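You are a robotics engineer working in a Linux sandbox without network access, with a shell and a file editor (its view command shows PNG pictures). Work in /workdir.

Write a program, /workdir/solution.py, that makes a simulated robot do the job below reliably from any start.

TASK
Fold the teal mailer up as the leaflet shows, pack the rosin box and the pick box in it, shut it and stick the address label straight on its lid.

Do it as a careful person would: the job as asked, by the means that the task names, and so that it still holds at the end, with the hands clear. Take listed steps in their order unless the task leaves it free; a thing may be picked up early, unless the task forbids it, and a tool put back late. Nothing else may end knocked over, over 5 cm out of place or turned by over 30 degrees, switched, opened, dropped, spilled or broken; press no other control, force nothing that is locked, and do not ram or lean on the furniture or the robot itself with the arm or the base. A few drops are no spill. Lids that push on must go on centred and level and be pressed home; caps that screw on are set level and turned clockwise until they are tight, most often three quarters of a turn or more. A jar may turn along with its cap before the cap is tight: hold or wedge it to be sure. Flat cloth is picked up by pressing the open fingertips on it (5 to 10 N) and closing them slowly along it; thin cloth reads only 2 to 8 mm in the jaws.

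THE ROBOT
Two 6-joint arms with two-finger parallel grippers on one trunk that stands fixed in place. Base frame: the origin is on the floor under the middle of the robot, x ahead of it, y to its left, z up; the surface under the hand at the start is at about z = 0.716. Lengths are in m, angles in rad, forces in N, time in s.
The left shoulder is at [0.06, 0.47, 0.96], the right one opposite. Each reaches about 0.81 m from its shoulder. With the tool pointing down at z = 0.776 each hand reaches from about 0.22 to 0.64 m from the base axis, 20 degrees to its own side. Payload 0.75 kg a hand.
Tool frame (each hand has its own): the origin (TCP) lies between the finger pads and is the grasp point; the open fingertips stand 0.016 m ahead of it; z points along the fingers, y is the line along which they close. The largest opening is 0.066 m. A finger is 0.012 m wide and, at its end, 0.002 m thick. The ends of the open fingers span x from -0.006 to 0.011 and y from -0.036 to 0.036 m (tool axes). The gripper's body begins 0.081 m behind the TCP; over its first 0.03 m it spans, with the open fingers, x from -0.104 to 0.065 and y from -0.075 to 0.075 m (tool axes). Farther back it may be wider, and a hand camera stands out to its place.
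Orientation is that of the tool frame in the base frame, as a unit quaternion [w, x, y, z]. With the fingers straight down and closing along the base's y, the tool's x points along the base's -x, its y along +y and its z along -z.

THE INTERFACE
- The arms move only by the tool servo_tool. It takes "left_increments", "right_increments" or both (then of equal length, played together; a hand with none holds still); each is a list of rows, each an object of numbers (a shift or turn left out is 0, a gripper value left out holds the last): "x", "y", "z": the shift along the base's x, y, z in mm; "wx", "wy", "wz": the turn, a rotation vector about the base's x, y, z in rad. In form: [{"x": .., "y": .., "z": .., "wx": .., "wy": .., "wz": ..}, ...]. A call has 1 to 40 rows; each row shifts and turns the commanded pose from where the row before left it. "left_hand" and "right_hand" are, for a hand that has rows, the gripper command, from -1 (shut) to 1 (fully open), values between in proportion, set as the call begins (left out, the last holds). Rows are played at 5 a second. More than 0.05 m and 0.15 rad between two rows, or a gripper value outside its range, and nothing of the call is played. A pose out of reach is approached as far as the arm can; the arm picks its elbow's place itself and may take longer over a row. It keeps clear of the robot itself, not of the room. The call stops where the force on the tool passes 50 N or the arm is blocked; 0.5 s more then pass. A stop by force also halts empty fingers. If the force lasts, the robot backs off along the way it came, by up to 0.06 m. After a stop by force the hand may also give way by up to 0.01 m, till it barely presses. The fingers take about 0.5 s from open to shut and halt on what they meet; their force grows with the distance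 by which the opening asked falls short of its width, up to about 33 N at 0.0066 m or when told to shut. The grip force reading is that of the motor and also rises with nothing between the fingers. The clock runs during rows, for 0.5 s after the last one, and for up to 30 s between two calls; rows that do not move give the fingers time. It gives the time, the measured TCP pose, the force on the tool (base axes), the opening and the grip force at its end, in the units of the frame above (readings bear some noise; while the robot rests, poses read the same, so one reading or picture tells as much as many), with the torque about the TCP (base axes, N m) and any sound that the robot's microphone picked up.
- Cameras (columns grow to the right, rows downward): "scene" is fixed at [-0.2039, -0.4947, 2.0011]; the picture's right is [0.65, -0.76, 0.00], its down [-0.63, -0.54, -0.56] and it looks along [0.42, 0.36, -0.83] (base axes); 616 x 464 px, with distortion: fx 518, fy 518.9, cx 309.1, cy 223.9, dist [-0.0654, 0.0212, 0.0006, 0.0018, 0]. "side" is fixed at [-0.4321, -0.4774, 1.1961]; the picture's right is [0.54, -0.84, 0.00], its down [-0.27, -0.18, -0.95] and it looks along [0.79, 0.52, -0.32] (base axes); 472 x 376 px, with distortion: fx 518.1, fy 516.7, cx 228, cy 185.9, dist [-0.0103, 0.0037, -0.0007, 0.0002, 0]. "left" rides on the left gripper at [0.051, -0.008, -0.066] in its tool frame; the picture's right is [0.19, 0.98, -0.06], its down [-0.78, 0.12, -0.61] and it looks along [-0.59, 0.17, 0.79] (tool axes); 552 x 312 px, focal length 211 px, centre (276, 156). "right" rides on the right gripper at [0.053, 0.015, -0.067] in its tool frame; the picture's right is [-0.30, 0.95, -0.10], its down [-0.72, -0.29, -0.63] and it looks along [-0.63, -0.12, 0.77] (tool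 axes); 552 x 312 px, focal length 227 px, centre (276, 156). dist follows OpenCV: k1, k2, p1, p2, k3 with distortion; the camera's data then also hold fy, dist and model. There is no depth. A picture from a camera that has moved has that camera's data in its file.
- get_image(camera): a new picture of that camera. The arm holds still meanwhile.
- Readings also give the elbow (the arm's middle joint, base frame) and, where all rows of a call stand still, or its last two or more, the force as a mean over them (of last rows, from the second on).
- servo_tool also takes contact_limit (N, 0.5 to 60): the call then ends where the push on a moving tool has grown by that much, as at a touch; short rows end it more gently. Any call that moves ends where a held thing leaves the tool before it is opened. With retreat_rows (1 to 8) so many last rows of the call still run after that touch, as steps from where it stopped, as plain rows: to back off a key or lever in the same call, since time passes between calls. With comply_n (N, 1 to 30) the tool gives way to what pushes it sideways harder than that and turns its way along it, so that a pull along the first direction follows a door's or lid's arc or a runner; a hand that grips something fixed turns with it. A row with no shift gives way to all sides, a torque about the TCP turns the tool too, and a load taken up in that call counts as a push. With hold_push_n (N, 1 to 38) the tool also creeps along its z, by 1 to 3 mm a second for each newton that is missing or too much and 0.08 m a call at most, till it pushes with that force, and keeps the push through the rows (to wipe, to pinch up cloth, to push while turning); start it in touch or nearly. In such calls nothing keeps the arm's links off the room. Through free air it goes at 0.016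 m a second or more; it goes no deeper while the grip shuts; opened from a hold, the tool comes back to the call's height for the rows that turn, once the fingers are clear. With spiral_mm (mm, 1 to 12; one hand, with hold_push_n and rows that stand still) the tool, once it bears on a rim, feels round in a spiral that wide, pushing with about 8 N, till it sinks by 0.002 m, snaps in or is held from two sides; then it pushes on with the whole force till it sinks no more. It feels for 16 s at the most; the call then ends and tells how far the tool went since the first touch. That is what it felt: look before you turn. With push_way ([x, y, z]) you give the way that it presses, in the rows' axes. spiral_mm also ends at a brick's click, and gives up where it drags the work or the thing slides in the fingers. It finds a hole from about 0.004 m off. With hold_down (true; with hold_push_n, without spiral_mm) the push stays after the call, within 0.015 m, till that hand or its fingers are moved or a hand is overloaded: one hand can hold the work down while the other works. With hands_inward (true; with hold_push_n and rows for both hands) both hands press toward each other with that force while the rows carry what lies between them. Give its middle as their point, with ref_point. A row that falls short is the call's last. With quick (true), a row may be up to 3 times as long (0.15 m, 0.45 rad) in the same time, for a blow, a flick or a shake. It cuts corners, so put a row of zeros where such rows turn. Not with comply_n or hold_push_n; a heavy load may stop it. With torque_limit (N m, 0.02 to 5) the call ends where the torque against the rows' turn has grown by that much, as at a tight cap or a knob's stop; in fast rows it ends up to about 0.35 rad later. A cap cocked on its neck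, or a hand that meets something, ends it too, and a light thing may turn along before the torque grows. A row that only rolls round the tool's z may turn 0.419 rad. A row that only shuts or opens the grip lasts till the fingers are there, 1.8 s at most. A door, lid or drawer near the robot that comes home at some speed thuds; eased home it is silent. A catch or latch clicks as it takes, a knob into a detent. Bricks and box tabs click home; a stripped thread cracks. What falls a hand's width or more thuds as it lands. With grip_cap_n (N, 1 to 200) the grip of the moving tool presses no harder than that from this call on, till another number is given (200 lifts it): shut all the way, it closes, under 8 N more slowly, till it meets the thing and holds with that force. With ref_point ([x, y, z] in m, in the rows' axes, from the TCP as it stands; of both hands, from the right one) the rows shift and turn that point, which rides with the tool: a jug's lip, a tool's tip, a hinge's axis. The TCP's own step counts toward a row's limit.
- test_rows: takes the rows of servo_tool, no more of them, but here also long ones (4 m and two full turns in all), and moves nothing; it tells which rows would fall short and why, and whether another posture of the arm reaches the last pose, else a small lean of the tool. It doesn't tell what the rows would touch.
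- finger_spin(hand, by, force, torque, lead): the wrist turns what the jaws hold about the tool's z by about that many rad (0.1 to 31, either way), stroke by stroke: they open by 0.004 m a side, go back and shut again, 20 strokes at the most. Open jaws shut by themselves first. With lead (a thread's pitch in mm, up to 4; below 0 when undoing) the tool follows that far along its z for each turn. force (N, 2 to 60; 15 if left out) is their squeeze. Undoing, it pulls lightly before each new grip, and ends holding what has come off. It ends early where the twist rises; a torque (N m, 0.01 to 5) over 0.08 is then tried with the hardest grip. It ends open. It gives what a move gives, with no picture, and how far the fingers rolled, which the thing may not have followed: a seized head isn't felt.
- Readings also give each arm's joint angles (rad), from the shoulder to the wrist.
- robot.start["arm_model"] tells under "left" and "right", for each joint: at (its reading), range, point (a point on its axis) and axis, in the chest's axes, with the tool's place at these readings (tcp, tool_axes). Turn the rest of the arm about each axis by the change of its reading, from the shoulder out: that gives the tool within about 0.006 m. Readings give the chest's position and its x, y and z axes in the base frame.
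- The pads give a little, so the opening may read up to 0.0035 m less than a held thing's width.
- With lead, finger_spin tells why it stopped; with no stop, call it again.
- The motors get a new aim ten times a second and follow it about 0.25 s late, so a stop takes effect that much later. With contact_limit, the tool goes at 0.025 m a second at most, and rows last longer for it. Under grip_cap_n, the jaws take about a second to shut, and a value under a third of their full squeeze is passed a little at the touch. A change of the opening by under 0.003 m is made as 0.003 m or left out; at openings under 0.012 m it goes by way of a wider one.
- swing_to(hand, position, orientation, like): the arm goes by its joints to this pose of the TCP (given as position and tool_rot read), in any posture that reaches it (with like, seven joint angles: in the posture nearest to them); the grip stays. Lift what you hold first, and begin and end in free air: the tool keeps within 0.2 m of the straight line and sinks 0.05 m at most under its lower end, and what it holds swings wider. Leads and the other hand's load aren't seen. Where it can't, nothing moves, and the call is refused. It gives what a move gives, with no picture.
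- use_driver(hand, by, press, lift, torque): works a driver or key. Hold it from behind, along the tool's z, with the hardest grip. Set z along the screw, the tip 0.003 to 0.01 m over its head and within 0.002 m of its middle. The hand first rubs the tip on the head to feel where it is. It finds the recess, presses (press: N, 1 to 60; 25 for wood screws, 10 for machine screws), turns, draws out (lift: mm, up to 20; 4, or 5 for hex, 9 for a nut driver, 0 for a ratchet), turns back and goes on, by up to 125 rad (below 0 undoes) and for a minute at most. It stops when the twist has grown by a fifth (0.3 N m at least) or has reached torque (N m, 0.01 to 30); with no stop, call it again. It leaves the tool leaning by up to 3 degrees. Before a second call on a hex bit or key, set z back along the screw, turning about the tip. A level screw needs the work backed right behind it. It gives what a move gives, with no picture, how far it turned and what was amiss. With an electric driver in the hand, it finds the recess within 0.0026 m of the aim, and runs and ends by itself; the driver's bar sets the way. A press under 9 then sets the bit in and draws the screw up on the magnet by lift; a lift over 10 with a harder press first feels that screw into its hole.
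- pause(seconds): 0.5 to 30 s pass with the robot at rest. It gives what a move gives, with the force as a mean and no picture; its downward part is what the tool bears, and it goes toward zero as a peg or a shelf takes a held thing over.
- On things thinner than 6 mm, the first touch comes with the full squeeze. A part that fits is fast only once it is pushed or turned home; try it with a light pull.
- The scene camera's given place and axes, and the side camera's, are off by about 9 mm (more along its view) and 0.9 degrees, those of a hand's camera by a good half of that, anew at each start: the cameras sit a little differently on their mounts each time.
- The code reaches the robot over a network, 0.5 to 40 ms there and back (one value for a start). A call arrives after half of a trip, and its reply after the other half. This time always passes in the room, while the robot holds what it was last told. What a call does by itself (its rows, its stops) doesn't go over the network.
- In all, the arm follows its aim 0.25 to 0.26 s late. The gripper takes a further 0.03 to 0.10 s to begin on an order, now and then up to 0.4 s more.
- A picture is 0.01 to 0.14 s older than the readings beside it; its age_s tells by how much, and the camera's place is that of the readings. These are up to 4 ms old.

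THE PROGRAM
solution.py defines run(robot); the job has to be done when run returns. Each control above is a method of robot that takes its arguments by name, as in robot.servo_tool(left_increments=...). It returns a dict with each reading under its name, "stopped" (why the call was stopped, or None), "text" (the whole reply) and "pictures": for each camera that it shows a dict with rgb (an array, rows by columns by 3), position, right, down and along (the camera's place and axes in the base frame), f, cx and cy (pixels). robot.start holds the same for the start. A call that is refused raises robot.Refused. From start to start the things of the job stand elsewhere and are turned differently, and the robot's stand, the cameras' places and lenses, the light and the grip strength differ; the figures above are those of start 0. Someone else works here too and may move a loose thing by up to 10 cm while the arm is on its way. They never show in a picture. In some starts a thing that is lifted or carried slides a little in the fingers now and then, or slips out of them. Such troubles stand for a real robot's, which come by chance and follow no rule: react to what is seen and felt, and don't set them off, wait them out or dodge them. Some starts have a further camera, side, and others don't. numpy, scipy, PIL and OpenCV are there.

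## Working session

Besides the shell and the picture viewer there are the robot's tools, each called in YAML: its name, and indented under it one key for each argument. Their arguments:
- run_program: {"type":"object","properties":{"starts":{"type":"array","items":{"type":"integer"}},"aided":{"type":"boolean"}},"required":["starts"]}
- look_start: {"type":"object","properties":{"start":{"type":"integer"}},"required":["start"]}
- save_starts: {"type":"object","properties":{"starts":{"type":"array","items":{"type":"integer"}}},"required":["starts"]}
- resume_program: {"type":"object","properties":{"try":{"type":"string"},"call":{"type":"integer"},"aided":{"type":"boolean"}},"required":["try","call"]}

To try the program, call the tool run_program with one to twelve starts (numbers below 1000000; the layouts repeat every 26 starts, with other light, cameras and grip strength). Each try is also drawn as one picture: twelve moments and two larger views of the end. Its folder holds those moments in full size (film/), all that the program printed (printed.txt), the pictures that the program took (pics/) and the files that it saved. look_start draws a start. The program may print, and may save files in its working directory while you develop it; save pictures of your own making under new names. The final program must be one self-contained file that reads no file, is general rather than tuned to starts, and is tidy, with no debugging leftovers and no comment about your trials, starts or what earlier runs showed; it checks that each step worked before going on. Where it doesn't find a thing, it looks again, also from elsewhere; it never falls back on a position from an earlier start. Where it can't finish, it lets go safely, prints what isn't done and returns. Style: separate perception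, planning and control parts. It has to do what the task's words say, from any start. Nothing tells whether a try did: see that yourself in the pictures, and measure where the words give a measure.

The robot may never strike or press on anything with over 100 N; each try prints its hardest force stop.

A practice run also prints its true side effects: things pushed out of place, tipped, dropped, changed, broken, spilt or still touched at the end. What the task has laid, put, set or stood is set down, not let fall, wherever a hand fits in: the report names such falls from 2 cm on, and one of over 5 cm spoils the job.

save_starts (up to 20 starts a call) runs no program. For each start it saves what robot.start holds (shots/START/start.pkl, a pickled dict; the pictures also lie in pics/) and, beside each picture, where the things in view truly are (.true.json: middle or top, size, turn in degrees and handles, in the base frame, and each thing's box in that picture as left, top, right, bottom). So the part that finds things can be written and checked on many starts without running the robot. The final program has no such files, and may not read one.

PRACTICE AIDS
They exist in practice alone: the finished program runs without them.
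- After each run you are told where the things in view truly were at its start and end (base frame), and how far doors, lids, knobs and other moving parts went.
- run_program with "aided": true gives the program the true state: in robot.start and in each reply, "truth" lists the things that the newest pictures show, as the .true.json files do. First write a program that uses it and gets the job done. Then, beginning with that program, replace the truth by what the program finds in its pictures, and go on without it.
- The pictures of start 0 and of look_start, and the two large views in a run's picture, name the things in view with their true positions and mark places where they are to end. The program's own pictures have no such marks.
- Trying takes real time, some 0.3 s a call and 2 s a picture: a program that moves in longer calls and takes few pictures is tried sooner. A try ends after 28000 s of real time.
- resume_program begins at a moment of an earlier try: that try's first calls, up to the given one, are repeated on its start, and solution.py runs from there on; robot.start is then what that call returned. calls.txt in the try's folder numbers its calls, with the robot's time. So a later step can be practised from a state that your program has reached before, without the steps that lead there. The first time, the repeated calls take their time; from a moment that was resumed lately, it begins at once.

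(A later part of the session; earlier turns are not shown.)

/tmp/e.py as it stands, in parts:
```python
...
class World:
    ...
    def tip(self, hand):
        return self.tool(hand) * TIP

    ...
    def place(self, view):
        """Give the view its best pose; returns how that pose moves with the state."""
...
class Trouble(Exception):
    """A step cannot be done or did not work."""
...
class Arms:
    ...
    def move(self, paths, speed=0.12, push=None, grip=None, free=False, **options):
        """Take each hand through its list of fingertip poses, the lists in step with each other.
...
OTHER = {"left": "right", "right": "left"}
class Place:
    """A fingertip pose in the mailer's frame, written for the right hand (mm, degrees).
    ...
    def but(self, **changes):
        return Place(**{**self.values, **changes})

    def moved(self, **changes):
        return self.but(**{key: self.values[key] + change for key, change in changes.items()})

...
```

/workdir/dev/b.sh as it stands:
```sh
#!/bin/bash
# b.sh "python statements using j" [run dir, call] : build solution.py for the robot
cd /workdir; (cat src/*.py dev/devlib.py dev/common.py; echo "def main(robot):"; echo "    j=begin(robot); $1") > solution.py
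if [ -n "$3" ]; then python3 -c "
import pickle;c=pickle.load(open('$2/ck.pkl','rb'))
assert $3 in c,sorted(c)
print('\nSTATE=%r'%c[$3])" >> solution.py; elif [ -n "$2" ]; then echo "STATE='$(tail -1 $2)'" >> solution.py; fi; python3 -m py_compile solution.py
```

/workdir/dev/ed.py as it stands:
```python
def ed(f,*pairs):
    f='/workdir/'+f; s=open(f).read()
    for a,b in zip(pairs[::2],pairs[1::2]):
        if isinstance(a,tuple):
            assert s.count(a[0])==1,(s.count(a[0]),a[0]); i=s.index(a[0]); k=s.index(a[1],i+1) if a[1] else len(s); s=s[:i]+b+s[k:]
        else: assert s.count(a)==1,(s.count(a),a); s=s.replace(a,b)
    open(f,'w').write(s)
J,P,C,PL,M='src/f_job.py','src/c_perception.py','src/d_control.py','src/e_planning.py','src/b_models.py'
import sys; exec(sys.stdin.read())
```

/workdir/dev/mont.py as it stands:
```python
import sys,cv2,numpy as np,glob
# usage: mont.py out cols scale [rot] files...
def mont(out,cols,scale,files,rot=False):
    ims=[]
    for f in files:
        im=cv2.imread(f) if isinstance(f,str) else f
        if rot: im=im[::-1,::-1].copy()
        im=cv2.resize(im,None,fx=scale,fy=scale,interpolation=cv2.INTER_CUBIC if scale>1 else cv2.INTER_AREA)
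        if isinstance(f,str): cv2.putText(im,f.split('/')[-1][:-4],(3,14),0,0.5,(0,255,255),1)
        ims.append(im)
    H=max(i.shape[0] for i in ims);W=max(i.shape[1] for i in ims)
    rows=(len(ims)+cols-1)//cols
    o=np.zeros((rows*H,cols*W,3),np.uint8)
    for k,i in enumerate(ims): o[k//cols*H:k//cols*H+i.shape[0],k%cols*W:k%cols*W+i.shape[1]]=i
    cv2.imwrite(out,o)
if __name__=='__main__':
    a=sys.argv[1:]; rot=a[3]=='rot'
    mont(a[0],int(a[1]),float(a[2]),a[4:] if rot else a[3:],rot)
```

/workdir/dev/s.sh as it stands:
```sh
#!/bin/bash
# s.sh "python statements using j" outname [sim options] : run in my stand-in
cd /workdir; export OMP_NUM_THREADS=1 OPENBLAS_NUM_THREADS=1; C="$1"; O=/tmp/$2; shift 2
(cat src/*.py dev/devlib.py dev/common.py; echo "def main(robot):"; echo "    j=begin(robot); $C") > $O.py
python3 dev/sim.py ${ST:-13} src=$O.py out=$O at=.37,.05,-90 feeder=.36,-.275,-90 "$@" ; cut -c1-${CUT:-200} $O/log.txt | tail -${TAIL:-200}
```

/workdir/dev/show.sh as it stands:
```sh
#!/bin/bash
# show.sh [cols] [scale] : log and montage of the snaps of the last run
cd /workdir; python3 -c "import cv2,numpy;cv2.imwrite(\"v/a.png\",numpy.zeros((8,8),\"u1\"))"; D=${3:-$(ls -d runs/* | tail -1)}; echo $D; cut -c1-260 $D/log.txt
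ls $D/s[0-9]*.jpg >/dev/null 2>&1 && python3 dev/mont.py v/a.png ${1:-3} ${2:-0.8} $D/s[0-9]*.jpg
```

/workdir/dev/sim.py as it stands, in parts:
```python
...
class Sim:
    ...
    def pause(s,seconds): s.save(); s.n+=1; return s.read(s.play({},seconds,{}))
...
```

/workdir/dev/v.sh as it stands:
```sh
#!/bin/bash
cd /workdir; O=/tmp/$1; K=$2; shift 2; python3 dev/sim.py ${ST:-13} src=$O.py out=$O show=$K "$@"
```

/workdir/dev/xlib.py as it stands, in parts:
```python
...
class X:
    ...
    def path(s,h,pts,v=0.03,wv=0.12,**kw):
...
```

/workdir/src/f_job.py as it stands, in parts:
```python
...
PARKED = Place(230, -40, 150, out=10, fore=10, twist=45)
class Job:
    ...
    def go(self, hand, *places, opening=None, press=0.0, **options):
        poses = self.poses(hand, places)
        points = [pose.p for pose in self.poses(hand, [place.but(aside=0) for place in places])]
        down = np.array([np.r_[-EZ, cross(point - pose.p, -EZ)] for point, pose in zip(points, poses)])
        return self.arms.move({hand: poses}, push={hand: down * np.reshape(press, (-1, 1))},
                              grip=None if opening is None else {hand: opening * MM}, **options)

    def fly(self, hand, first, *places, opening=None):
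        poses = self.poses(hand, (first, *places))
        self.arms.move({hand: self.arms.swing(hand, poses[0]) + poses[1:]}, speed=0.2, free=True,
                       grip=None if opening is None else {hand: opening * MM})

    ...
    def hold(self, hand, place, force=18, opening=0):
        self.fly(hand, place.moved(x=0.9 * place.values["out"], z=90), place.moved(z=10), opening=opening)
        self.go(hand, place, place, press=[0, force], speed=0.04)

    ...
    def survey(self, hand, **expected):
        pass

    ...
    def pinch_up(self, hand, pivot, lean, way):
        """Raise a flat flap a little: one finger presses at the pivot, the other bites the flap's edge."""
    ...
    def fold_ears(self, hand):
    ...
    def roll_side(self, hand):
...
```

View /workdir/v/a.png

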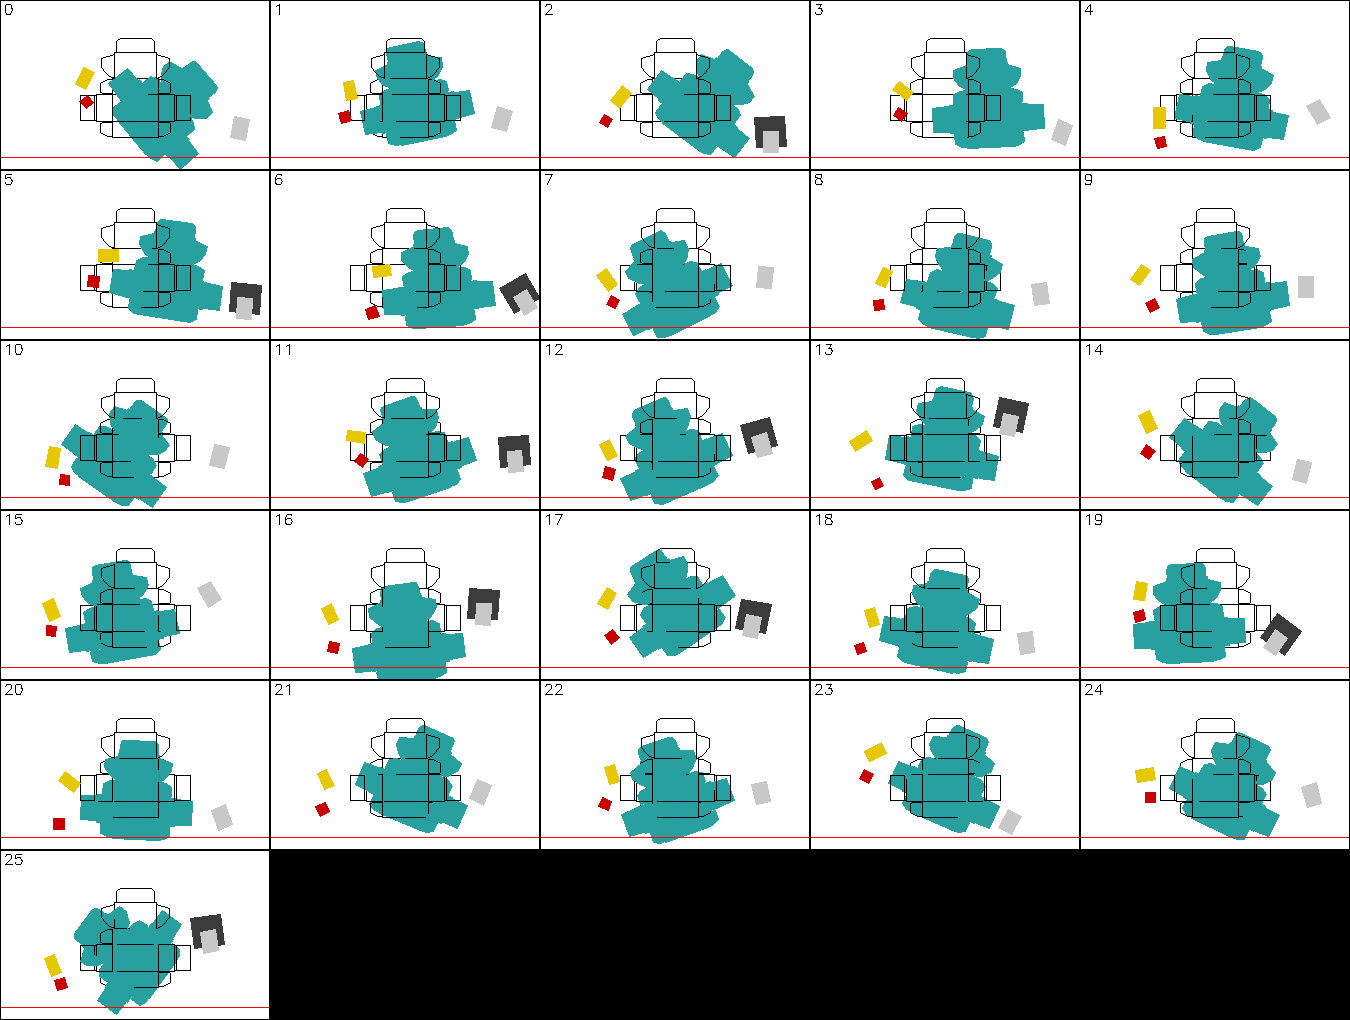

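```bash
cd /workdir; python3 dev/ed.py <<'E'
ed(C,'''                    self.push[hand] = np.zeros(6)
                return False
''','''                    self.push[hand] = np.zeros(6)
                raise Trouble("a move was cut short")
''','''settled)
        return True
''','''settled)
''',('        done = self.move(paths, free','    def grip'),'''        self.move(paths, free=True, **options)
        goals = {hand: path[-1] for hand, path in paths.items()}
        for _ in range(3):
            off = {hand: [goal] for hand, goal in goals.items()
                   if np.linalg.norm(goal.p - self.world.tip(hand).p) > within}
            if off:
                self.move(off, speed=0.06, free=True)

''')
E
dev/b.sh "j.fold_back_wall('left'); snap('scene','side')" runs/020_start13 63
```

```text
(no output)
```

resume_program:
  try: "020_start13"
  call: 63
  aided: true

```text
start 13: the program ran to its end; ended at 193 s after 32 calls; force stops 0; side effects: none; picture: runs/025_start13/film.png
truly, at the start (base frame, m): teal mailer middle [0.331, 0.014, 0.727], turned -101.0 degrees; rosin box middle [0.228, 0.272, 0.736], turned -67.0 degrees; teal mailer inside top [0.335, 0.013, 0.729], turned -101.0 degrees; pick box middle [0.398, 0.339, 0.735], turned 32.0 degrees; address label middle [0.462, -0.254, 0.801], turned -101.0 degrees; teal mailer right outer wall middle [0.308, -0.109, 0.727], turned to -0.0 degrees (shut 90.0, open 0.0); teal mailer right wall top middle [0.301, -0.143, 0.727], turned to 0.0 degrees (shut 90.0, open 0.0); teal mailer right back ear middle [0.393, -0.113, 0.727], turned to 0.0 degrees (shut 90.0, open 0.0); teal mailer right inner wall middle [0.295, -0.177, 0.727], turned to 0.0 degrees (shut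 90.0, open 0.0); teal mailer right front ear middle [0.227, -0.082, 0.727], turned to -0.0 degrees (shut 90.0, open 0.0); teal mailer back wall middle [0.415, -0.002, 0.727], turned to -0.0 degrees (shut 90.0, open 0.0); teal mailer right lid wing middle [0.478, -0.12, 0.727], turned to 0.0 degrees (shut 90.0, open 0.0); teal mailer front wall middle [0.247, 0.03, 0.727], turned to 0.0 degrees (shut 90.0, open 0.0); teal mailer lid middle [0.497, -0.017, 0.727], turned to -0.0 degrees (shut 90.0, open 0.0); label feeder middle [0.502, -0.262, 0.763], turned -101.0 degrees; teal mailer left inner wall middle [0.366, 0.205, 0.727], turned to 0.0 degrees (shut 90.0, open 0.0)
truly, at the end (base frame, m): teal mailer middle [0.378, 0.04, 0.727], turned -96.0 degrees; rosin box middle [0.228, 0.272, 0.736], turned -67.0 degrees; teal mailer inside top [0.382, 0.04, 0.729], turned -96.0 degrees; pick box middle [0.398, 0.339, 0.735], turned 32.0 degrees; address label middle [0.462, -0.254, 0.801], turned -101.0 degrees; teal mailer left lid wing middle [0.44, 0.135, 0.843], turned to 35.4 degrees (shut 90.0, open 0.0); teal mailer right lid wing middle [0.432, -0.071, 0.842], turned to -1.0 degrees (shut 90.0, open 0.0); teal mailer left inner wall middle [0.399, 0.233, 0.728], turned to 0.2 degrees (shut 90.0, open 0.0); teal mailer right inner wall middle [0.358, -0.153, 0.727], turned to 0.0 degrees (shut 90.0, open 0.0); teal mailer left wall top middle [0.396, 0.199, 0.727], turned to 0.7 degrees (shut 90.0, open 0.0); teal mailer right wall top middle [0.361, -0.119, 0.727], turned to 0.4 degrees (shut 90.0, open 0.0); teal mailer left front ear middle [0.317, 0.156, 0.754], turned to -37.8 degrees (shut 90.0, open 0.0); teal mailer right front ear middle [0.294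, -0.06, 0.754], turned to -37.9 degrees (shut 90.0, open 0.0); teal mailer left outer wall middle [0.392, 0.165, 0.727], turned to 0.1 degrees (shut 90.0, open 0.0); teal mailer right outer wall middle [0.365, -0.084, 0.727], turned to -0.0 degrees (shut 90.0, open 0.0); teal mailer right back ear middle [0.427, -0.079, 0.757], turned to -9.7 degrees (shut 90.0, open 0.0)
truly, parts that move: teal mailer right outer wall turns from 90 (shut) to 0 (open) degrees: -0 at the start, -0 to 0.1 on the way, -0 at the end; teal mailer right wall top turns from 90 (shut) to 0 (open) degrees: 0 at the start, 0 to 0.4 on the way, 0.4 at the end; teal mailer right back ear turns from 90 (shut) to 0 (open) degrees: 0 at the start, -27.5 to 0.1 on the way, -9.7 at the end; teal mailer right inner wall turns from 90 (shut) to 0 (open) degrees: 0 at the start, 0 to 0 on the way, 0 at the end; teal mailer right front ear turns from 90 (shut) to 0 (open) degrees: -0 at the start, -38 to -0 on the way, -37.9 at the end; teal mailer back wall turns from 90 (shut) to 0 (open) degrees: -0 at the start, -0 to 84 on the way, 84 at the end; teal mailer right lid wing turns from 90 (shut) to 0 (open) degrees: 0 at the start, -1 to 0.4 on the way, -1 at the end; teal mailer front wall turns from 90 (shut) to 0 (open) degrees: 0 at the start, 0 to 90.6 on the way, 80.3 at the end
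```

```bash
cd /workdir; dev/show.sh 2 0.9
```

```text
runs/025_start13
64 L -107,85,31 w66.0 | front=91 LFE=-38 RFE=-38? M384,40,727/-93
65 see left 68 0.84 est [386.2  39.3 726.9] -93.0 dtip [-3.7 -9.6  0.2] front=91 LFE=-38 RFE=-38
66 L -105,86,7 e1,2,0 |
67 L -105,86,7 e1,2,1 |
68 L -106,85,7 |
69 L -107,84,2 F-3,-2,25 | LT=1
70 L -107,85,1 e-1,1,2 F-9,-15,23 w64.4 |
71 L -107,84,0 w65.3 |
72 L -107,85,0 w61.1 | M385,40,727/-93
73 L -111,75,13 e-5,-2,0 w59.7 | front=90 back=22 LBE=13 M379,42,727/-92
74 L -107,78,73 w65.7 | back=3 lid=-1 M377,42,730/-92/tilt3
75 L -140,165,94 e5,-13,-2 |
76 L -145,179,97 |
77 R 55,-21,12 w0.0 |
78 R 55,-21,4 e0,1,3 F-2,-1,28 | M377,43,727/-92
79 see left 145 0.64 est [382.6  42.  727. ] -92.2 dtip [5.6 6.5 1.1] front=91 back=4 LFE=-38 RFE=-38
80 L -124,180,29 |
81 L -124,179,29 |
82 L -167,95,140 | back=31 LW=46 M383,40,727/-96
83 R 56,-23,11 | back=30 M380,40,727/-97
84 R 129,-13,5 e1,9,3 F-2,2,31 | RW=-1
85 see left 178 0.59 est [383.8  40.5 727. ] -96.2 dtip [ -7.5 -13.3  -0. ] front=90 back=31 LFE=-39 LW=46 RFE=-38
86 L -186,153,107 e-120,-7,65 w0.0 |
87 L -68,162,42 e-2,2,0 | LW=48
88 L -69,-1,48 e-3,18,20 F-6,3,24 | lid=9 LBE=-8 LW=34 RBE=-9 M379,40,727/-97
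89 pause []
90 L -176,119,93 | front=80 back=84 lid=1? LBE=-10 LW=35 RBE=-10 M378,40,727/-96
91 L -231,-40,149 |
92 R 170,-21,91 |
93 R 231,-40,148 e1,0,-2 |
95 snap scene side | front=80? back=84? lid=1? LFE=-38 LBE=-10? LT=1 LW=35 RFE=-38 RBE=-10 RW=-1 M378,40,727/-96
```

```bash
cd /workdir; D=runs/025_start13; python3 dev/mont.py v/a.png 2 0.62 $D/o065_left.jpg $D/o079_left.jpg $D/o085_left.jpg $D/s094_scene.jpg
```

```text
(no output)
```

View /workdir/v/a.png

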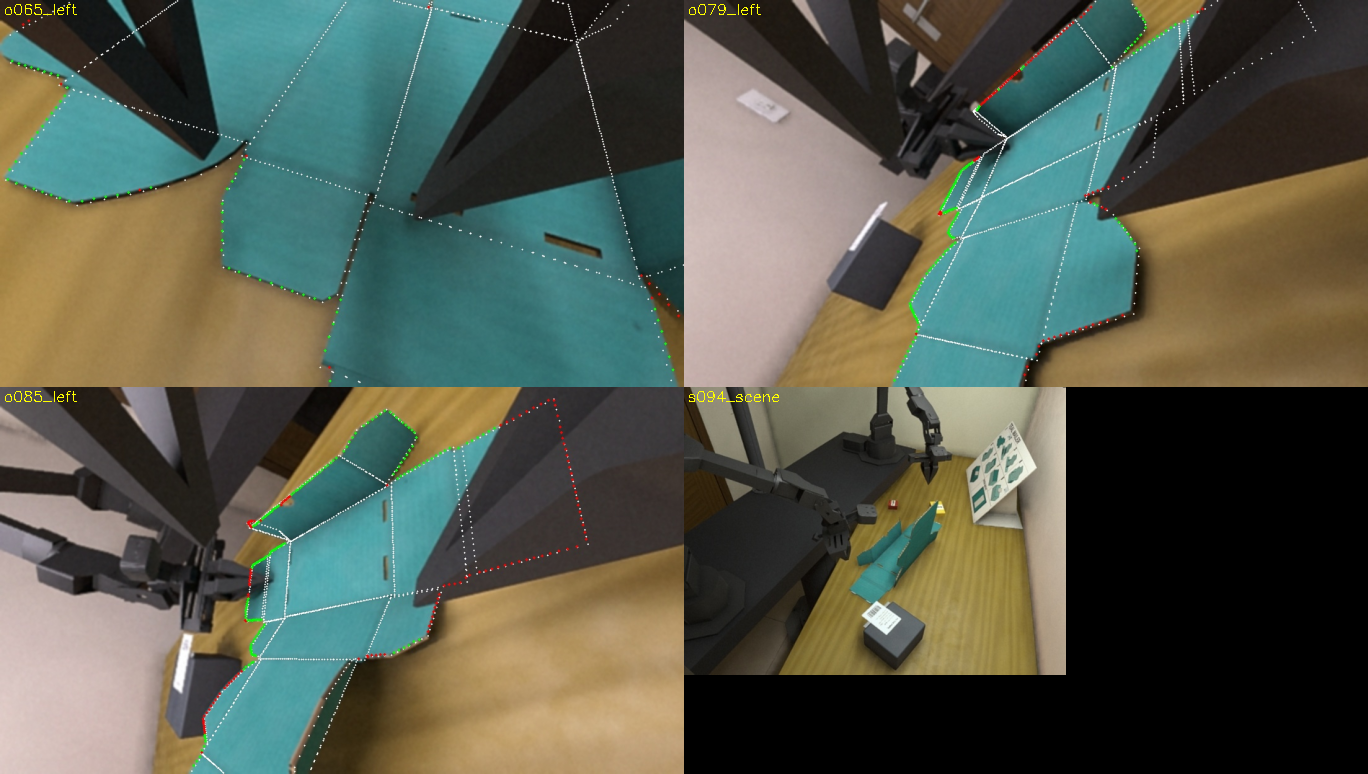

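```bash
cd /workdir
python3 dev/ed.py <<'E'
ed(J,('    def hold(self','    def survey'),'''    def hold(self, hand, place, force=18):
        self.fly(hand, place.moved(x=0.9 * place.values["out"], z=90), place.moved(z=10), opening=44)
        self.go(hand, place, place, press=[0, force], speed=0.04)

    def unhold(self, hand, place):
        self.go(hand, place, place.moved(z=5), place.moved(x=0.9 * place.values["out"], z=90))
        self.fly(hand, PARKED)

''',('    def fold_ears','    def roll_side'),'''    def fold_ears(self, hand):
        holder = OTHER[hand]
        self.survey(hand)
        held = Place(128, -10, 1.5, out=44, twist=10)
        self.hold(holder, held.but(twist=0))
        for end in (1, -1):
            track = ((34, 0, 18, 46), (32, 22, 18, 46), (26, 36, 22, 48), (12, 41, 30, 54),
                     (-3, 38, 38, 60), (-16, 31, 41, 64), (-25, 19, 41, 64))
            path = [Place(90 + x, end * (54 - y), z, out=out, aside=-24 * end) for x, y, z, out in track]
            start = path[0].but(y=100 * end, aside=0)
            self.fly(hand, start.moved(x=25, z=100), start.moved(x=15, z=50), start, opening=0)
            self.go(hand, *path, opening=48)
            pinch = path[-1].but(y=end * 50, aside=0)
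            self.go(hand, pinch, pinch, pinch, opening=9)
            self.arms.robot.pause(seconds=2)
            self.go(hand, *path[:2:-1], path[3].moved(x=22, z=15), path[3].moved(x=30, z=85), opening=48)
        self.fly(hand, PARKED)
        self.unhold(holder, held.but(twist=0))

''')
E
dev/s.sh "j.fold_ears('right');j.fold_ears('left')" e resume=/tmp/w call=43 | grep -v '|$'
```

```text
sim 189s real 7s calls 73 END front=82 back=74 lid=-2 LFE=-39 LBE=89 LT=3 LW=15 RFE=-34 RBE=88 RT=3 RI=1 RW=7 M453,56,727/-91
44 L -128,-10,12 w44.0 | front=82 back=85 lid=5 LFE=-40 LBE=-45 LW=16 RFE=-40 RBE=-45 RT=2 RW=-12 M370,50,727/-90
45 L -127,-10,4 e1,0,3 F-2,-2,28 | back=83 LT=2 M370,49,727/-90 {L:LO14}
46 R 124,100,18 w0.0 | back=82 LT=3 {L:LO14}
47 R 66,58,40 w48.0 | front=87 back=87 LBE=-44 LO=5 RBE=146 RO=-10 RT=6 RI=2 M367,50,736/-91/tilt5 {L:LO16 R:RBE12}
48 R 64,50,43 e-1,0,2 w9.2 | front=85 back=86 lid=1 LO=3 RBE=167 RO=-8 RW=-3 M367,50,733/-91/tilt3 {L:LO19 R:back2 R:RBE2}
49 pause ['']
50 R 132,37,116 w48.0 | back=85 lid=2 LO=1 RBE=88 RW=-2 M367,50,729/-91/tilt1 {L:LO15 R:RBE1 R:RW0}
51 R 124,-100,19 w0.0 | back=83 lid=8 RW=8 M367,49,727/-91 {L:LO16 R:RW0}
52 R 65,-60,40 w48.0 | front=101 back=85 lid=5 LO=2 RFE=-121 RO=1 RI=1 RW=7 M410,62,732/-76/tilt3 {L:LO23 R:RFE17}
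53 R 65,-50,41 w9.0 | front=85 back=82 RFE=-61 M410,62,727/-76 {L:LO17 R:RFE4}
54 pause ['']
55 R 132,-37,116 w48.0 | front=82 RFE=-34 M411,62,727/-76 {L:LO16 R:RFE6}
56 R 230,-40,150 | LBE=-43 M410,62,727/-76 {L:LO16}
57 L -168,-10,91 | M409,59,727/-75 {L:LO14}
60 R 127,-9,4 e-1,1,3 F1,-2,25 | M409,60,727/-75 {R:RO12}
61 L -124,100,18 w0.0 | {R:RO12}
62 L -66,58,40 w48.0 | front=85 back=69 lid=2 LBE=135 RO=3 RT=3 M406,57,733/-74/tilt4 {L:LBE17 R:RO17}
63 L -65,51,42 w9.2 | back=83 lid=-4 LBE=168 LW=15 M406,57,728/-74 {L:back1 L:LBE2 R:RO14}
64 pause ['']
65 L -132,37,115 w48.0 | back=72 lid=-2 LBE=89 M406,57,727/-74 {L:back1 L:LBE1 L:lid0 R:RO13}
66 L -124,-100,19 w0.0 | {R:RO13}
67 L -66,-59,40 w48.0 | front=97 back=74 LFE=-116 RO=4 M455,53,735/-90/tilt4 {L:LFE14 R:RO20}
68 L -65,-50,41 w9.0 | front=86 LFE=-59 M455,53,727/-90 {L:LFE1 R:RO16}
69 pause ['']
70 L -132,-37,114 w48.0 | front=82 LFE=-39 M456,53,727/-90 {L:LFE3 R:RO16}
71 L -230,-40,149 | M455,54,727/-90 {R:RO15}
72 R 168,-10,94 e0,0,2 | M453,56,727/-91 {R:RO15}
```

```bash
cd /workdir; dev/v.sh e 51,52.1,52.3,52.5 eyes="[(0,-.1,5),(-1,-6,1)]" zoom=2 aim=110,-60,-20
```

```text
(no output)
```

View /workdir/v/a.png

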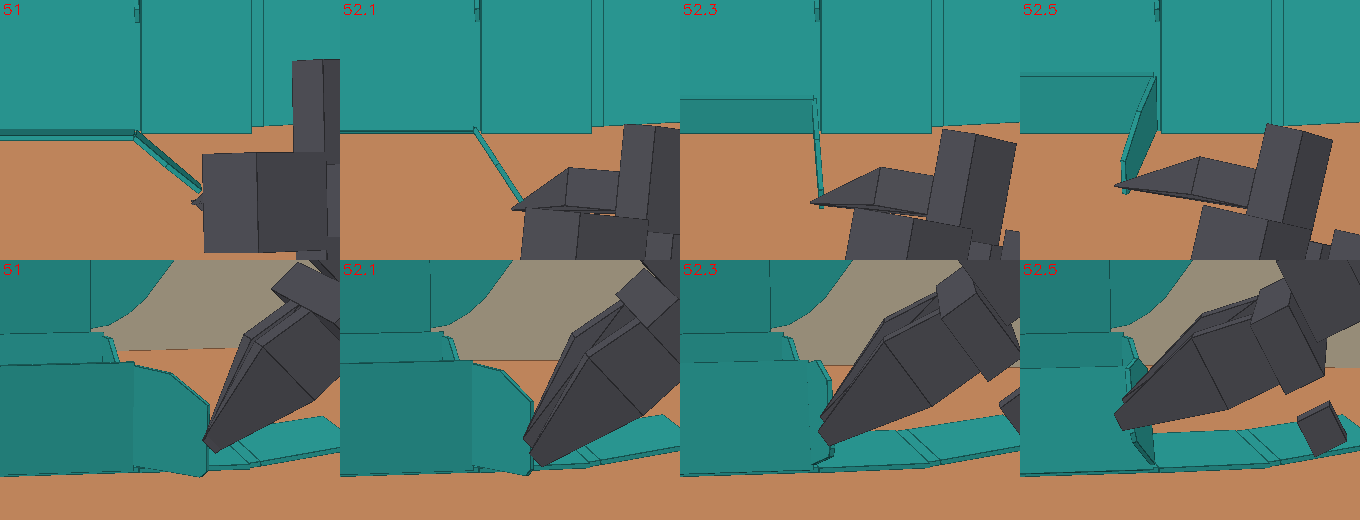

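```bash
cd /workdir; python3 dev/ed.py <<'E'
ed(J,('            track = ((34, 0','            pinch = path'),'''            track = ((36, -26, 18, 46), (40, 0, 18, 46), (35, 22, 18, 46), (26, 36, 22, 48), (12, 41, 30, 54),
                     (-3, 38, 38, 60), (-16, 31, 41, 64), (-25, 19, 41, 64))
            path = [Place(90 + x, end * (54 - y), z, out=out, aside=-24 * end) for x, y, z, out in track]
            start = path[0].but(x=100, y=106 * end, aside=0)
            self.fly(hand, start.moved(x=55, z=100), start.moved(x=30, z=50), start, opening=0)
            self.go(hand, start.but(x=115, y=96 * end), path[0].but(aside=0), path[1].but(aside=0))
            self.go(hand, *path[2:], opening=48)
''')
E
dev/s.sh "j.fold_ears('right');j.fold_ears('left')" e resume=/tmp/w call=43 | grep -v '|$'
```

```text
sim 195s real 8s calls 77 END front=78 back=79 lid=-4 LFE=88 LBE=88 LT=3 LW=15 RFE=88 RBE=88 RT=2 RW=-2 M370,50,727/-90
44 L -128,-10,12 w44.0 | front=82 back=85 lid=5 LFE=-40 LBE=-45 LW=16 RFE=-40 RBE=-45 RT=2 RW=-12 M370,50,727/-90
45 L -127,-10,4 e1,0,3 F-2,-2,28 | back=83 LT=2 M370,49,727/-90 {L:LO14}
46 R 101,108,19 e1,2,1 w0.0 | back=82 LT=3 {L:LO14 R:RBE1}
47 R 130,55,20 e0,1,2 | back=86 LBE=-44 RBE=16 {L:LO15 R:RBE1}
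48 R 64,56,39 e-1,-3,-2 w48.1 | front=86 back=85 lid=3 LBE=-45 LO=4 RBE=139 RO=-1 M370,49,734/-90/tilt4 {L:LO15 R:RBE1}
49 R 64,50,44 e-1,0,3 w9.3 | front=85 back=90 LO=3 RBE=167 RW=-2 M370,49,732/-90/tilt3 {L:LO13 R:back2 R:RBE1}
50 pause ['']
51 R 146,42,108 w48.0 | back=82 lid=1 RBE=89 M369,49,727/-90 {L:LO15 R:back2 R:RBE2}
52 R 100,-106,19 w0.0 | LBE=-44 {L:LO13}
53 R 130,-54,18 | RFE=18 RBE=88 {L:LO13 R:RFE2}
54 R 66,-56,40 e1,3,-1 w48.1 | back=85 LO=4 RFE=135 RO=-2 M369,49,734/-90/tilt4 {!R.cam:RI0 L:LO14 R:RFE1}
55 R 66,-50,40 w9.3 | front=94 back=83 RFE=168 M369,49,728/-91/tilt1 {L:LO14 R:front3 R:RFE1}
56 pause ['']
57 R 146,-42,108 w48.0 | front=82 back=82 RFE=89 M369,49,727/-90 {L:LO15 R:front1 R:RFE1}
58 R 230,-40,150 | {L:LO14}
59 L -168,-10,91 | {L:LO11}
62 R 127,-10,4 e-1,0,3 F2,-2,27 | M370,50,727/-90 {R:RO12}
63 L -101,108,19 e-1,2,1 w0.0 | LBE=-45 {L:LBE2 R:RO13}
64 L -130,55,19 | back=84 LBE=17 RFE=88 M370,49,727/-90 {L:LBE3 R:RO13}
65 L -65,58,40 w48.0 | back=65 LBE=130 LO=-1 RO=4 M370,49,734/-90/tilt4 {L:LBE1 R:RO12}
66 L -66,52,42 e-1,2,1 w9.3 | back=89 lid=-4 LBE=167 LW=15 RO=1 M369,49,730/-90/tilt2 {L:back3 L:LBE2 R:RO14}
67 pause ['']
68 L -146,42,107 w48.0 | back=79 LBE=88 M369,49,727/-90 {L:back1 L:LBE1 R:RO12}
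69 L -100,-106,19 w0.0 | {L:LFE0 R:RO12}
70 L -130,-55,19 | front=84 LFE=17 M369,50,727/-90 {L:LFE1 R:RO12}
71 L -66,-57,40 e-1,2,-1 w48.1 | front=68 LFE=129 LO=-3 RO=4 M369,49,734/-90/tilt4 {!L.cam:LI0 L:LFE1 R:RO12}
72 L -66,-51,40 w9.3 | front=90 LFE=167 RO=1 M369,49,730/-90/tilt1 {L:front2 L:LFE1 R:RO13}
73 pause ['']
74 L -146,-42,106 w48.0 | front=78 LFE=88 M370,49,727/-90 {L:front1 L:LFE1 R:RO13}
75 L -230,-40,149 | {R:RO13}
76 R 168,-10,92 | M370,50,727/-90 {R:RO11}
```

```bash
cd /workdir; python3 dev/ed.py <<'E'
ed(J,('            track = ((36','            path = [Place(90'),'''            track = ((36, -26, 26, 50), (40, 0, 28, 52), (35, 22, 30, 54), (26, 36, 32, 56), (12, 41, 34, 58),
                     (-3, 38, 35, 60), (-16, 31, 36, 61), (-23, 19, 37, 62))
''')
E
dev/s.sh "j.fold_ears('right');j.fold_ears('left')" e resume=/tmp/w call=43 | grep  'END\|!\|tilt[3-9]'
dev/b.sh "j.fold_ears('right');j.fold_ears('left'); snap('scene','side')" runs/025_start13 95
```

```text
sim 195s real 8s calls 77 END front=81 back=78 lid=-3 LFE=88 LBE=88 LT=3 LW=15 RFE=88 RBE=88 RT=2 M370,49,727/-90
```

resume_program:
  try: "025_start13"
  call: 95
  aided: true

```text
start 13: the program ran to its end; ended at 281 s after 38 calls; force stops 0; side effects: none; picture: runs/026_start13/film.png
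truly, at the start (base frame, m): teal mailer middle [0.331, 0.014, 0.727], turned -101.0 degrees; rosin box middle [0.228, 0.272, 0.736], turned -67.0 degrees; teal mailer inside top [0.335, 0.013, 0.729], turned -101.0 degrees; pick box middle [0.398, 0.339, 0.735], turned 32.0 degrees; address label middle [0.462, -0.254, 0.801], turned -101.0 degrees; teal mailer right outer wall middle [0.308, -0.109, 0.727], turned to -0.0 degrees (shut 90.0, open 0.0); teal mailer right wall top middle [0.301, -0.143, 0.727], turned to 0.0 degrees (shut 90.0, open 0.0); teal mailer right back ear middle [0.393, -0.113, 0.727], turned to 0.0 degrees (shut 90.0, open 0.0); teal mailer right inner wall middle [0.295, -0.177, 0.727], turned to 0.0 degrees (shut 90.0, open 0.0); teal mailer right front ear middle [0.227, -0.082, 0.727], turned to -0.0 degrees (shut 90.0, open 0.0); teal mailer back wall middle [0.415, -0.002, 0.727], turned to -0.0 degrees (shut 90.0, open 0.0); teal mailer right lid wing middle [0.478, -0.12, 0.727], turned to 0.0 degrees (shut 90.0, open 0.0); teal mailer front wall middle [0.247, 0.03, 0.727], turned to 0.0 degrees (shut 90.0, open 0.0); teal mailer lid middle [0.497, -0.017, 0.727], turned to -0.0 degrees (shut 90.0, open 0.0); label feeder middle [0.502, -0.262, 0.763], turned -101.0 degrees; teal mailer left inner wall middle [0.366, 0.205, 0.727], turned to 0.0 degrees (shut 90.0, open 0.0)
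truly, at the end (base frame, m): teal mailer middle [0.378, 0.04, 0.727], turned -95.0 degrees; rosin box middle [0.228, 0.272, 0.736], turned -67.0 degrees; teal mailer inside top [0.382, 0.039, 0.729], turned -95.0 degrees; pick box middle [0.398, 0.339, 0.735], turned 32.0 degrees; address label middle [0.462, -0.254, 0.801], turned -101.0 degrees; teal mailer left lid wing middle [0.451, 0.135, 0.843], turned to 34.7 degrees (shut 90.0, open 0.0); teal mailer left inner wall middle [0.394, 0.233, 0.728], turned to 0.2 degrees (shut 90.0, open 0.0); teal mailer right inner wall middle [0.363, -0.154, 0.728], turned to 0.5 degrees (shut 90.0, open 0.0); teal mailer left wall top middle [0.391, 0.199, 0.727], turned to 0.7 degrees (shut 90.0, open 0.0); teal mailer right lid wing middle [0.447, -0.071, 0.84], turned to 1.0 degrees (shut 90.0, open 0.0); teal mailer right wall top middle [0.366, -0.12, 0.727], turned to 1.1 degrees (shut 90.0, open 0.0); teal mailer right front ear middle [0.34, -0.045, 0.758], turned to 94.9 degrees (shut 90.0, open 0.0); teal mailer left front ear middle [0.354, 0.13, 0.758], turned to 94.1 degrees (shut 90.0, open 0.0); teal mailer left outer wall middle [0.388, 0.164, 0.727], turned to 0.0 degrees (shut 90.0, open 0.0); teal mailer right outer wall middle [0.369, -0.085, 0.727], turned to -0.0 degrees (shut 90.0, open 0.0); teal mailer left back ear middle [0.422, 0.124, 0.761], turned to 94.8 degrees (shut 90.0, open 0.0)
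truly, parts that move: teal mailer right outer wall turns from 90 (shut) to 0 (open) degrees: -0 at the start, -0.7 to 0.1 on the way, -0 at the end; teal mailer right wall top turns from 90 (shut) to 0 (open) degrees: 0 at the start, 0 to 1.1 on the way, 1.1 at the end; teal mailer right back ear turns from 90 (shut) to 0 (open) degrees: 0 at the start, -27.5 to 166.2 on the way, 94.3 at the end; teal mailer right inner wall turns from 90 (shut) to 0 (open) degrees: 0 at the start, 0 to 0.5 on the way, 0.5 at the end; teal mailer right front ear turns from 90 (shut) to 0 (open) degrees: -0 at the start, -38 to 166.8 on the way, 94.9 at the end; teal mailer back wall turns from 90 (shut) to 0 (open) degrees: -0 at the start, -0 to 92.1 on the way, 79 at the end; teal mailer right lid wing turns from 90 (shut) to 0 (open) degrees: 0 at the start, -1 to 1 on the way, 1 at the end; teal mailer front wall turns from 90 (shut) to 0 (open) degrees: 0 at the start, 0 to 92.3 on the way, 87.4 at the end
```

```bash
cd /workdir; dev/show.sh 2 0.9 | grep -v '|$'
```

```text
runs/026_start13
96 see right 147 0.88 est [380.6  39.2 727.3] -96.3 dtip [-1.6  3.7 -0.3] front=80 back=84 lid=1 LFE=-38 LBE=-10 LW=35 RFE=-39 RBE=-10
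97 L -128,-10,11 w43.6 | front=80 back=84 lid=1 LFE=-38 LBE=-10 LT=1 LW=35 RFE=-38? RBE=-10? RW=-1 M378,40,727/-96
98 L -128,-8,6 e0,2,4 F-4,-4,40 | M381,39,727/-96
100 R 130,57,30 e0,3,2 | RBE=12
101 R 68,59,35 w47.9 | back=71 RBE=126 RO=-1 RT=1
102 R 67,52,38 e0,2,1 w8.9 | back=92 RBE=166 RW=1 M381,39,728/-96
103 pause []
104 R 146,43,117 w47.9 | LW=36 RBE=94 M381,39,727/-96
105 R 99,-106,26 w0.0 | front=83
106 R 130,-55,27 | RFE=9
107 R 69,-56,36 e2,3,-1 w47.9 | front=80 RFE=132
108 R 69,-49,36 w8.3 | front=90 RFE=167
109 pause []
110 R 146,-41,117 w48.2 | RFE=95
111 R 231,-40,149 | front=87 back=82
114 see left 187 0.85 est [381.7  40.5 727.6] -96.5 dtip [ 1.2 -2.7 -1. ] front=86 back=83 LFE=-39 LBE=-10 LW=36 RFE=95 RBE=94 RT=1
116 R 126,-9,5 e-2,1,3 F-2,0,32 | M382,41,727/-96
118 L -130,56,29 e0,2,1 | LBE=12
119 L -67,58,37 w48.5 | back=72 LBE=126
120 L -68,52,40 e-1,2,3 w6.9 | back=89 lid=-3 LBE=170 LW=18 M380,42,727/-95
121 pause []
122 L -147,40,117 w48.2 | lid=-2? LBE=95 LW=35
124 L -130,-55,28 | LFE=12
125 L -68,-57,38 w47.9 | front=76 LFE=129
126 L -67,-50,39 w8.9 | front=92 LFE=167
127 pause []
128 L -146,-42,117 w47.9 | LFE=94
129 L -230,-41,148 e0,-1,-2 | front=87 back=79
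130 R 167,-9,91 | M378,40,727/-95
133 snap scene side | front=87? back=79? lid=-2? LFE=94 LBE=95 LT=1 LW=35 RFE=95 RBE=94? RT=1 RW=1 M378,40,727/-95
```

```bash
cd /workdir
python3 dev/ed.py <<'E'
ed(J,('    def roll_side',None),'''    def roll_side(self, hand, held):
        self.pinch_up(hand, Place(159, 0, 1.5, twist=-90, aside=33), "out", -1)
        hook = Place(227, 0, 3, out=4, fore=4, twist=-90, aside=-33)
        self.go(hand, hook.moved(z=45), opening=66, free=True)
        self.hold(OTHER[hand], held)
        self.survey(hand)
        self.go(hand, hook, free=True)
        curl = ((216, 4), (211, 22), (200, 45), (180, 73), (150, 92), (115, 104), (80, 104), (55, 92))
        self.go(hand, *[hook.but(x=x, z=z, fore=np.interp(x, (120, 200), (16, 4))) for x, z in curl])
        self.go(hand, hook.but(x=85, z=110, fore=16), hook.but(x=140, z=125, fore=16), hook.but(x=250, y=-20, z=130))
        roll = Place(180, -8, 92, out=24, fore=20, twist=90, aside=-27)
        self.fly(hand, roll.but(x=220, y=-20, z=140), roll, opening=54)
        self.go(hand, roll.but(x=140), roll.but(x=110, z=100), roll.but(x=80, z=103), roll.but(x=58, z=92),
                roll.but(x=48, z=70), roll.but(x=47, z=55, out=16))
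        for opening, z, out in ((42, 36, 8), (31, 26, 4), (20, 19, 0)):
            self.go(hand, roll.but(x=97.5 - opening, z=z, out=out, aside=-opening / 2), opening=opening)
        squeeze = roll.but(x=89.7, z=15, out=0, aside=0)
        self.go(hand, squeeze, opening=0)
        self.go(hand, squeeze, opening=30)
        self.go(hand, squeeze.but(z=80), squeeze.but(x=160, y=-30, z=130))
        self.fly(hand, PARKED)
        self.unhold(OTHER[hand], held)
''')
E
dev/s.sh "j.roll_side('left',Place(128,-10,1.5,out=44))" r resume=/tmp/e call=77 | grep -v '|$'
```

```text
sim 253s real 3s calls 102 END front=81 back=81 lid=-3 LFE=89 LBE=89 LO=89 LT=89 LI=90 LW=15 RFE=88 RBE=88 RT=2 M371,47,727/-90
78 L -192,1,32 w66.0 | front=81 back=78 lid=-3 LFE=88 LBE=88 LT=3 LW=15 RFE=88 RBE=88 RT=2 M370,49,727/-90
80 L -193,-1,1 F0,-1,19 | back=77 M370,50,727/-90 {L:LT14}
81 L -193,-1,1 e-1,-1,2 F5,6,15 | M369,50,727/-90 {L:LT25 L:table20}
82 L -193,-1,0 F-5,-6,20 | {L:LT15 L:table18}
83 L -192,-1,0 F-3,-5,19 w61.0 | back=76 LI=1 {L:LI9 L:LT15}
84 L -189,-1,13 e-5,-1,0 F-8,-6,24 w59.7 | back=77 LI=26 {L:LI7 L:LT21}
85 L -186,0,75 w66.0 | LI=10 M371,47,727/-90 {L:LT20}
88 R 127,-9,4 e-1,1,3 F2,-1,27 | LI=9 {R:RO12}
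89 L -194,0,6 | {R:RO12}
90 L -22,0,95 | LO=78 LT=44 LI=33 {L:LI4 R:RO13}
91 L -217,-20,132 | LO=37 LT=19 LI=13 {L:LI0 R:RO13}
92 L -204,-4,83 w54.0 | LO=36 {R:RO13}
93 L -72,-5,49 | LFE=89 LBE=89 LO=89 LT=63 LI=45 M370,47,727/-90 {L:LI1 L:LO2 R:RO13}
94 L -75,-6,35 e1,1,2 w42.0 | front=80 LBE=93 LT=75 LI=59 {L:LI1 L:LO1 R:RO12}
95 L -80,-6,27 e2,1,2 w31.1 | LBE=89 LO=88 LT=76 LI=76 {L:LI1 L:LO2 R:RO14}
96 L -85,-7,21 e2,1,2 w20.1 | front=81 LI=91 {L:LI1 L:LO2 R:RO13}
97 L -91,-6,19 e-1,2,4 w7.3 | back=78 LO=89 LT=89 LI=93 M371,47,727/-90 click {L:LI32 L:LO35 R:RO13}
98 L -90,-8,15 w30.0 | LT=87 LI=90 {L:LI7 L:LO9 R:RO14}
99 L -160,-30,130 | back=79 LT=88 {R:RO13}
100 L -230,-40,149 | back=80 {R:RO13}
101 R 167,-10,92 | LT=89 {R:RO11}
102 R 230,-40,150 | back=81
```

```bash
cd /workdir; dev/b.sh "j.roll_side('left',Place(128,-10,1.5,out=44)); snap('scene','side')" runs/026_start13 133
```

```text
(no output)
```

resume_program:
  try: "026_start13"
  call: 133
  aided: true

```text
start 13: the program ran to its end; ended at 345 s after 29 calls; force stops 0; side effects: kit mailer right side is still touched; kit mailer right roll is still touched; kit mailer left side is still touched; kit mailer left inner is still touched; picture: runs/027_start13/film.png
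truly, at the start (base frame, m): teal mailer middle [0.331, 0.014, 0.727], turned -101.0 degrees; rosin box middle [0.228, 0.272, 0.736], turned -67.0 degrees; teal mailer inside top [0.335, 0.013, 0.729], turned -101.0 degrees; pick box middle [0.398, 0.339, 0.735], turned 32.0 degrees; address label middle [0.462, -0.254, 0.801], turned -101.0 degrees; teal mailer right outer wall middle [0.308, -0.109, 0.727], turned to -0.0 degrees (shut 90.0, open 0.0); teal mailer right wall top middle [0.301, -0.143, 0.727], turned to 0.0 degrees (shut 90.0, open 0.0); teal mailer right back ear middle [0.393, -0.113, 0.727], turned to 0.0 degrees (shut 90.0, open 0.0); teal mailer right inner wall middle [0.295, -0.177, 0.727], turned to 0.0 degrees (shut 90.0, open 0.0); teal mailer right front ear middle [0.227, -0.082, 0.727], turned to -0.0 degrees (shut 90.0, open 0.0); teal mailer back wall middle [0.415, -0.002, 0.727], turned to -0.0 degrees (shut 90.0, open 0.0); teal mailer right lid wing middle [0.478, -0.12, 0.727], turned to 0.0 degrees (shut 90.0, open 0.0); teal mailer front wall middle [0.247, 0.03, 0.727], turned to 0.0 degrees (shut 90.0, open 0.0); teal mailer lid middle [0.497, -0.017, 0.727], turned to -0.0 degrees (shut 90.0, open 0.0); label feeder middle [0.502, -0.262, 0.763], turned -101.0 degrees; teal mailer left inner wall middle [0.366, 0.205, 0.727], turned to 0.0 degrees (shut 90.0, open 0.0)
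truly, at the end (base frame, m): teal mailer middle [0.315, 0.228, 0.814], turned -132.0 degrees; rosin box middle [0.228, 0.272, 0.736], turned -67.0 degrees; teal mailer inside top [0.318, 0.226, 0.814], turned -132.0 degrees; pick box middle [0.398, 0.339, 0.735], turned 32.0 degrees; address label middle [0.462, -0.254, 0.801], turned -101.0 degrees; teal mailer left inner wall middle [0.361, 0.258, 0.879], turned to 116.9 degrees (shut 90.0, open 0.0); teal mailer left outer wall middle [0.373, 0.277, 0.877], turned to 89.4 degrees (shut 90.0, open 0.0); teal mailer left front ear middle [0.346, 0.291, 0.885], turned to 90.1 degrees (shut 90.0, open 0.0); teal mailer left wall top middle [0.373, 0.259, 0.906], turned to 32.3 degrees (shut 90.0, open 0.0); teal mailer left back ear middle [0.4, 0.254, 0.866], turned to 89.3 degrees (shut 90.0, open 0.0); teal mailer front wall middle [0.272, 0.243, 0.859], turned to 87.2 degrees (shut 90.0, open 0.0); teal mailer left lid wing middle [0.43, 0.205, 0.932], turned to 37.1 degrees (shut 90.0, open 0.0); teal mailer back wall middle [0.362, 0.181, 0.822], turned to 78.2 degrees (shut 90.0, open 0.0); teal mailer lid middle [0.378, 0.131, 0.887], turned to -0.8 degrees (shut 90.0, open 0.0); teal mailer right front ear middle [0.235, 0.169, 0.818], turned to 93.6 degrees (shut 90.0, open 0.0); teal mailer right back ear middle [0.289, 0.131, 0.799], turned to 93.2 degrees (shut 90.0, open 0.0)
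truly, parts that move: teal mailer right outer wall turns from 90 (shut) to 0 (open) degrees: -0 at the start, -13.1 to -0 on the way, -13.1 at the end; teal mailer right wall top turns from 90 (shut) to 0 (open) degrees: 0 at the start, 0 to 6.2 on the way, 6.2 at the end; teal mailer right back ear turns from 90 (shut) to 0 (open) degrees: 0 at the start, -9.7 to 166.2 on the way, 93.2 at the end; teal mailer right inner wall turns from 90 (shut) to 0 (open) degrees: 0 at the start, 0 to 16.2 on the way, 16.2 at the end; teal mailer right front ear turns from 90 (shut) to 0 (open) degrees: -0 at the start, -37.9 to 166.8 on the way, 93.6 at the end; teal mailer back wall turns from 90 (shut) to 0 (open) degrees: -0 at the start, -0 to 92.1 on the way, 78.2 at the end; teal mailer right lid wing turns from 90 (shut) to 0 (open) degrees: 0 at the start, -1 to 1 on the way, 1 at the end; teal mailer front wall turns from 90 (shut) to 0 (open) degrees: 0 at the start, 0 to 92.3 on the way, 87.2 at the end
```

```bash
cd /workdir; dev/show.sh 2 0.9 | grep -v '|$'
```

```text
runs/027_start13
134 L -192,-2,30 e0,-2,-1 w66.0 | front=87? back=79 lid=-2? LFE=94 LBE=95 LT=1 LW=35 RFE=95 RBE=94? RT=1 RW=1 M378,40,727/-95
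135 see left 63 0.82 est [380.8  40.7 727.5] -94.5 dtip [0.5 7.9 0.5] front=87 back=79 lid=-2 LFE=94 LBE=95 LW=35 RFE=95 RBE=94
137 L -193,-1,3 F-1,2,23 | M379,40,727/-95
138 L -193,-2,2 e-1,-2,3 | M378,40,727/-95
140 L -196,-2,1 e-4,-2,1 F-6,-5,22 w60.7 | M380,43,727/-94
141 L -189,1,14 e-4,1,1 F-9,-9,27 w58.7 | LT=1 LI=23 M382,39,727/-94
142 L -186,0,74 w65.7 | LI=5 M382,36,727/-94
145 R 127,-10,5 e-1,0,3 F4,-4,37 | M383,36,727/-94
146 see left 68 0.87 est [384.8  37.5 727.5] -94.4 dtip [-3.  -4.   0.2] front=87 back=79 lid=-2 LFE=94 LBE=95 LI=5 LW=35 RFE=95 RBE=94
148 L -23,0,95 | lid=-1 LT=19 LI=65 LW=37
149 L -218,-22,131 e0,-2,-1 | back=77 LT=6 LI=31 M384,36,727/-94
150 L -204,-3,82 w53.8 | LO=32
151 L -74,-4,49 | LO=90 LT=18 LI=93
152 L -76,-6,35 w41.9 | LBE=93 LT=17 LI=120
153 L -79,-6,30 e3,1,5 w31.0 | LBE=90 LT=22 LI=127
154 L -82,-6,27 e6,2,8 w21.5 | LFE=92 LT=38 LI=123
155 L -86,-5,26 e4,3,11 F-1,-3,16 w11.9 | front=88 LFE=90 LT=48 LI=126
156 L -86,-7,20 e4,1,5 w31.0 | LT=42 LI=121
157 L -139,-43,116 e21,-13,-14 F34,9,-23 w34.0 | LI=124 RFE=94 RO=-13 RT=6 RI=16 M356,98,798/-90/tilt17
158 L -231,-42,149 e-1,-2,-1 w30.0 | front=87 back=78 LBE=89 LO=89 LT=32 LI=117 RBE=93 M314,228,814/-132/tilt30
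159 R 167,-10,91 | M315,228,814/-132/tilt30
162 snap scene side | front=87 back=78 lid=-1 LFE=90 LBE=89 LO=89 LT=32 LI=117 LW=37 RFE=94 RBE=93 RO=-13? RT=6? RI=16? RW=1? M315,228,814/-132/tilt30
```

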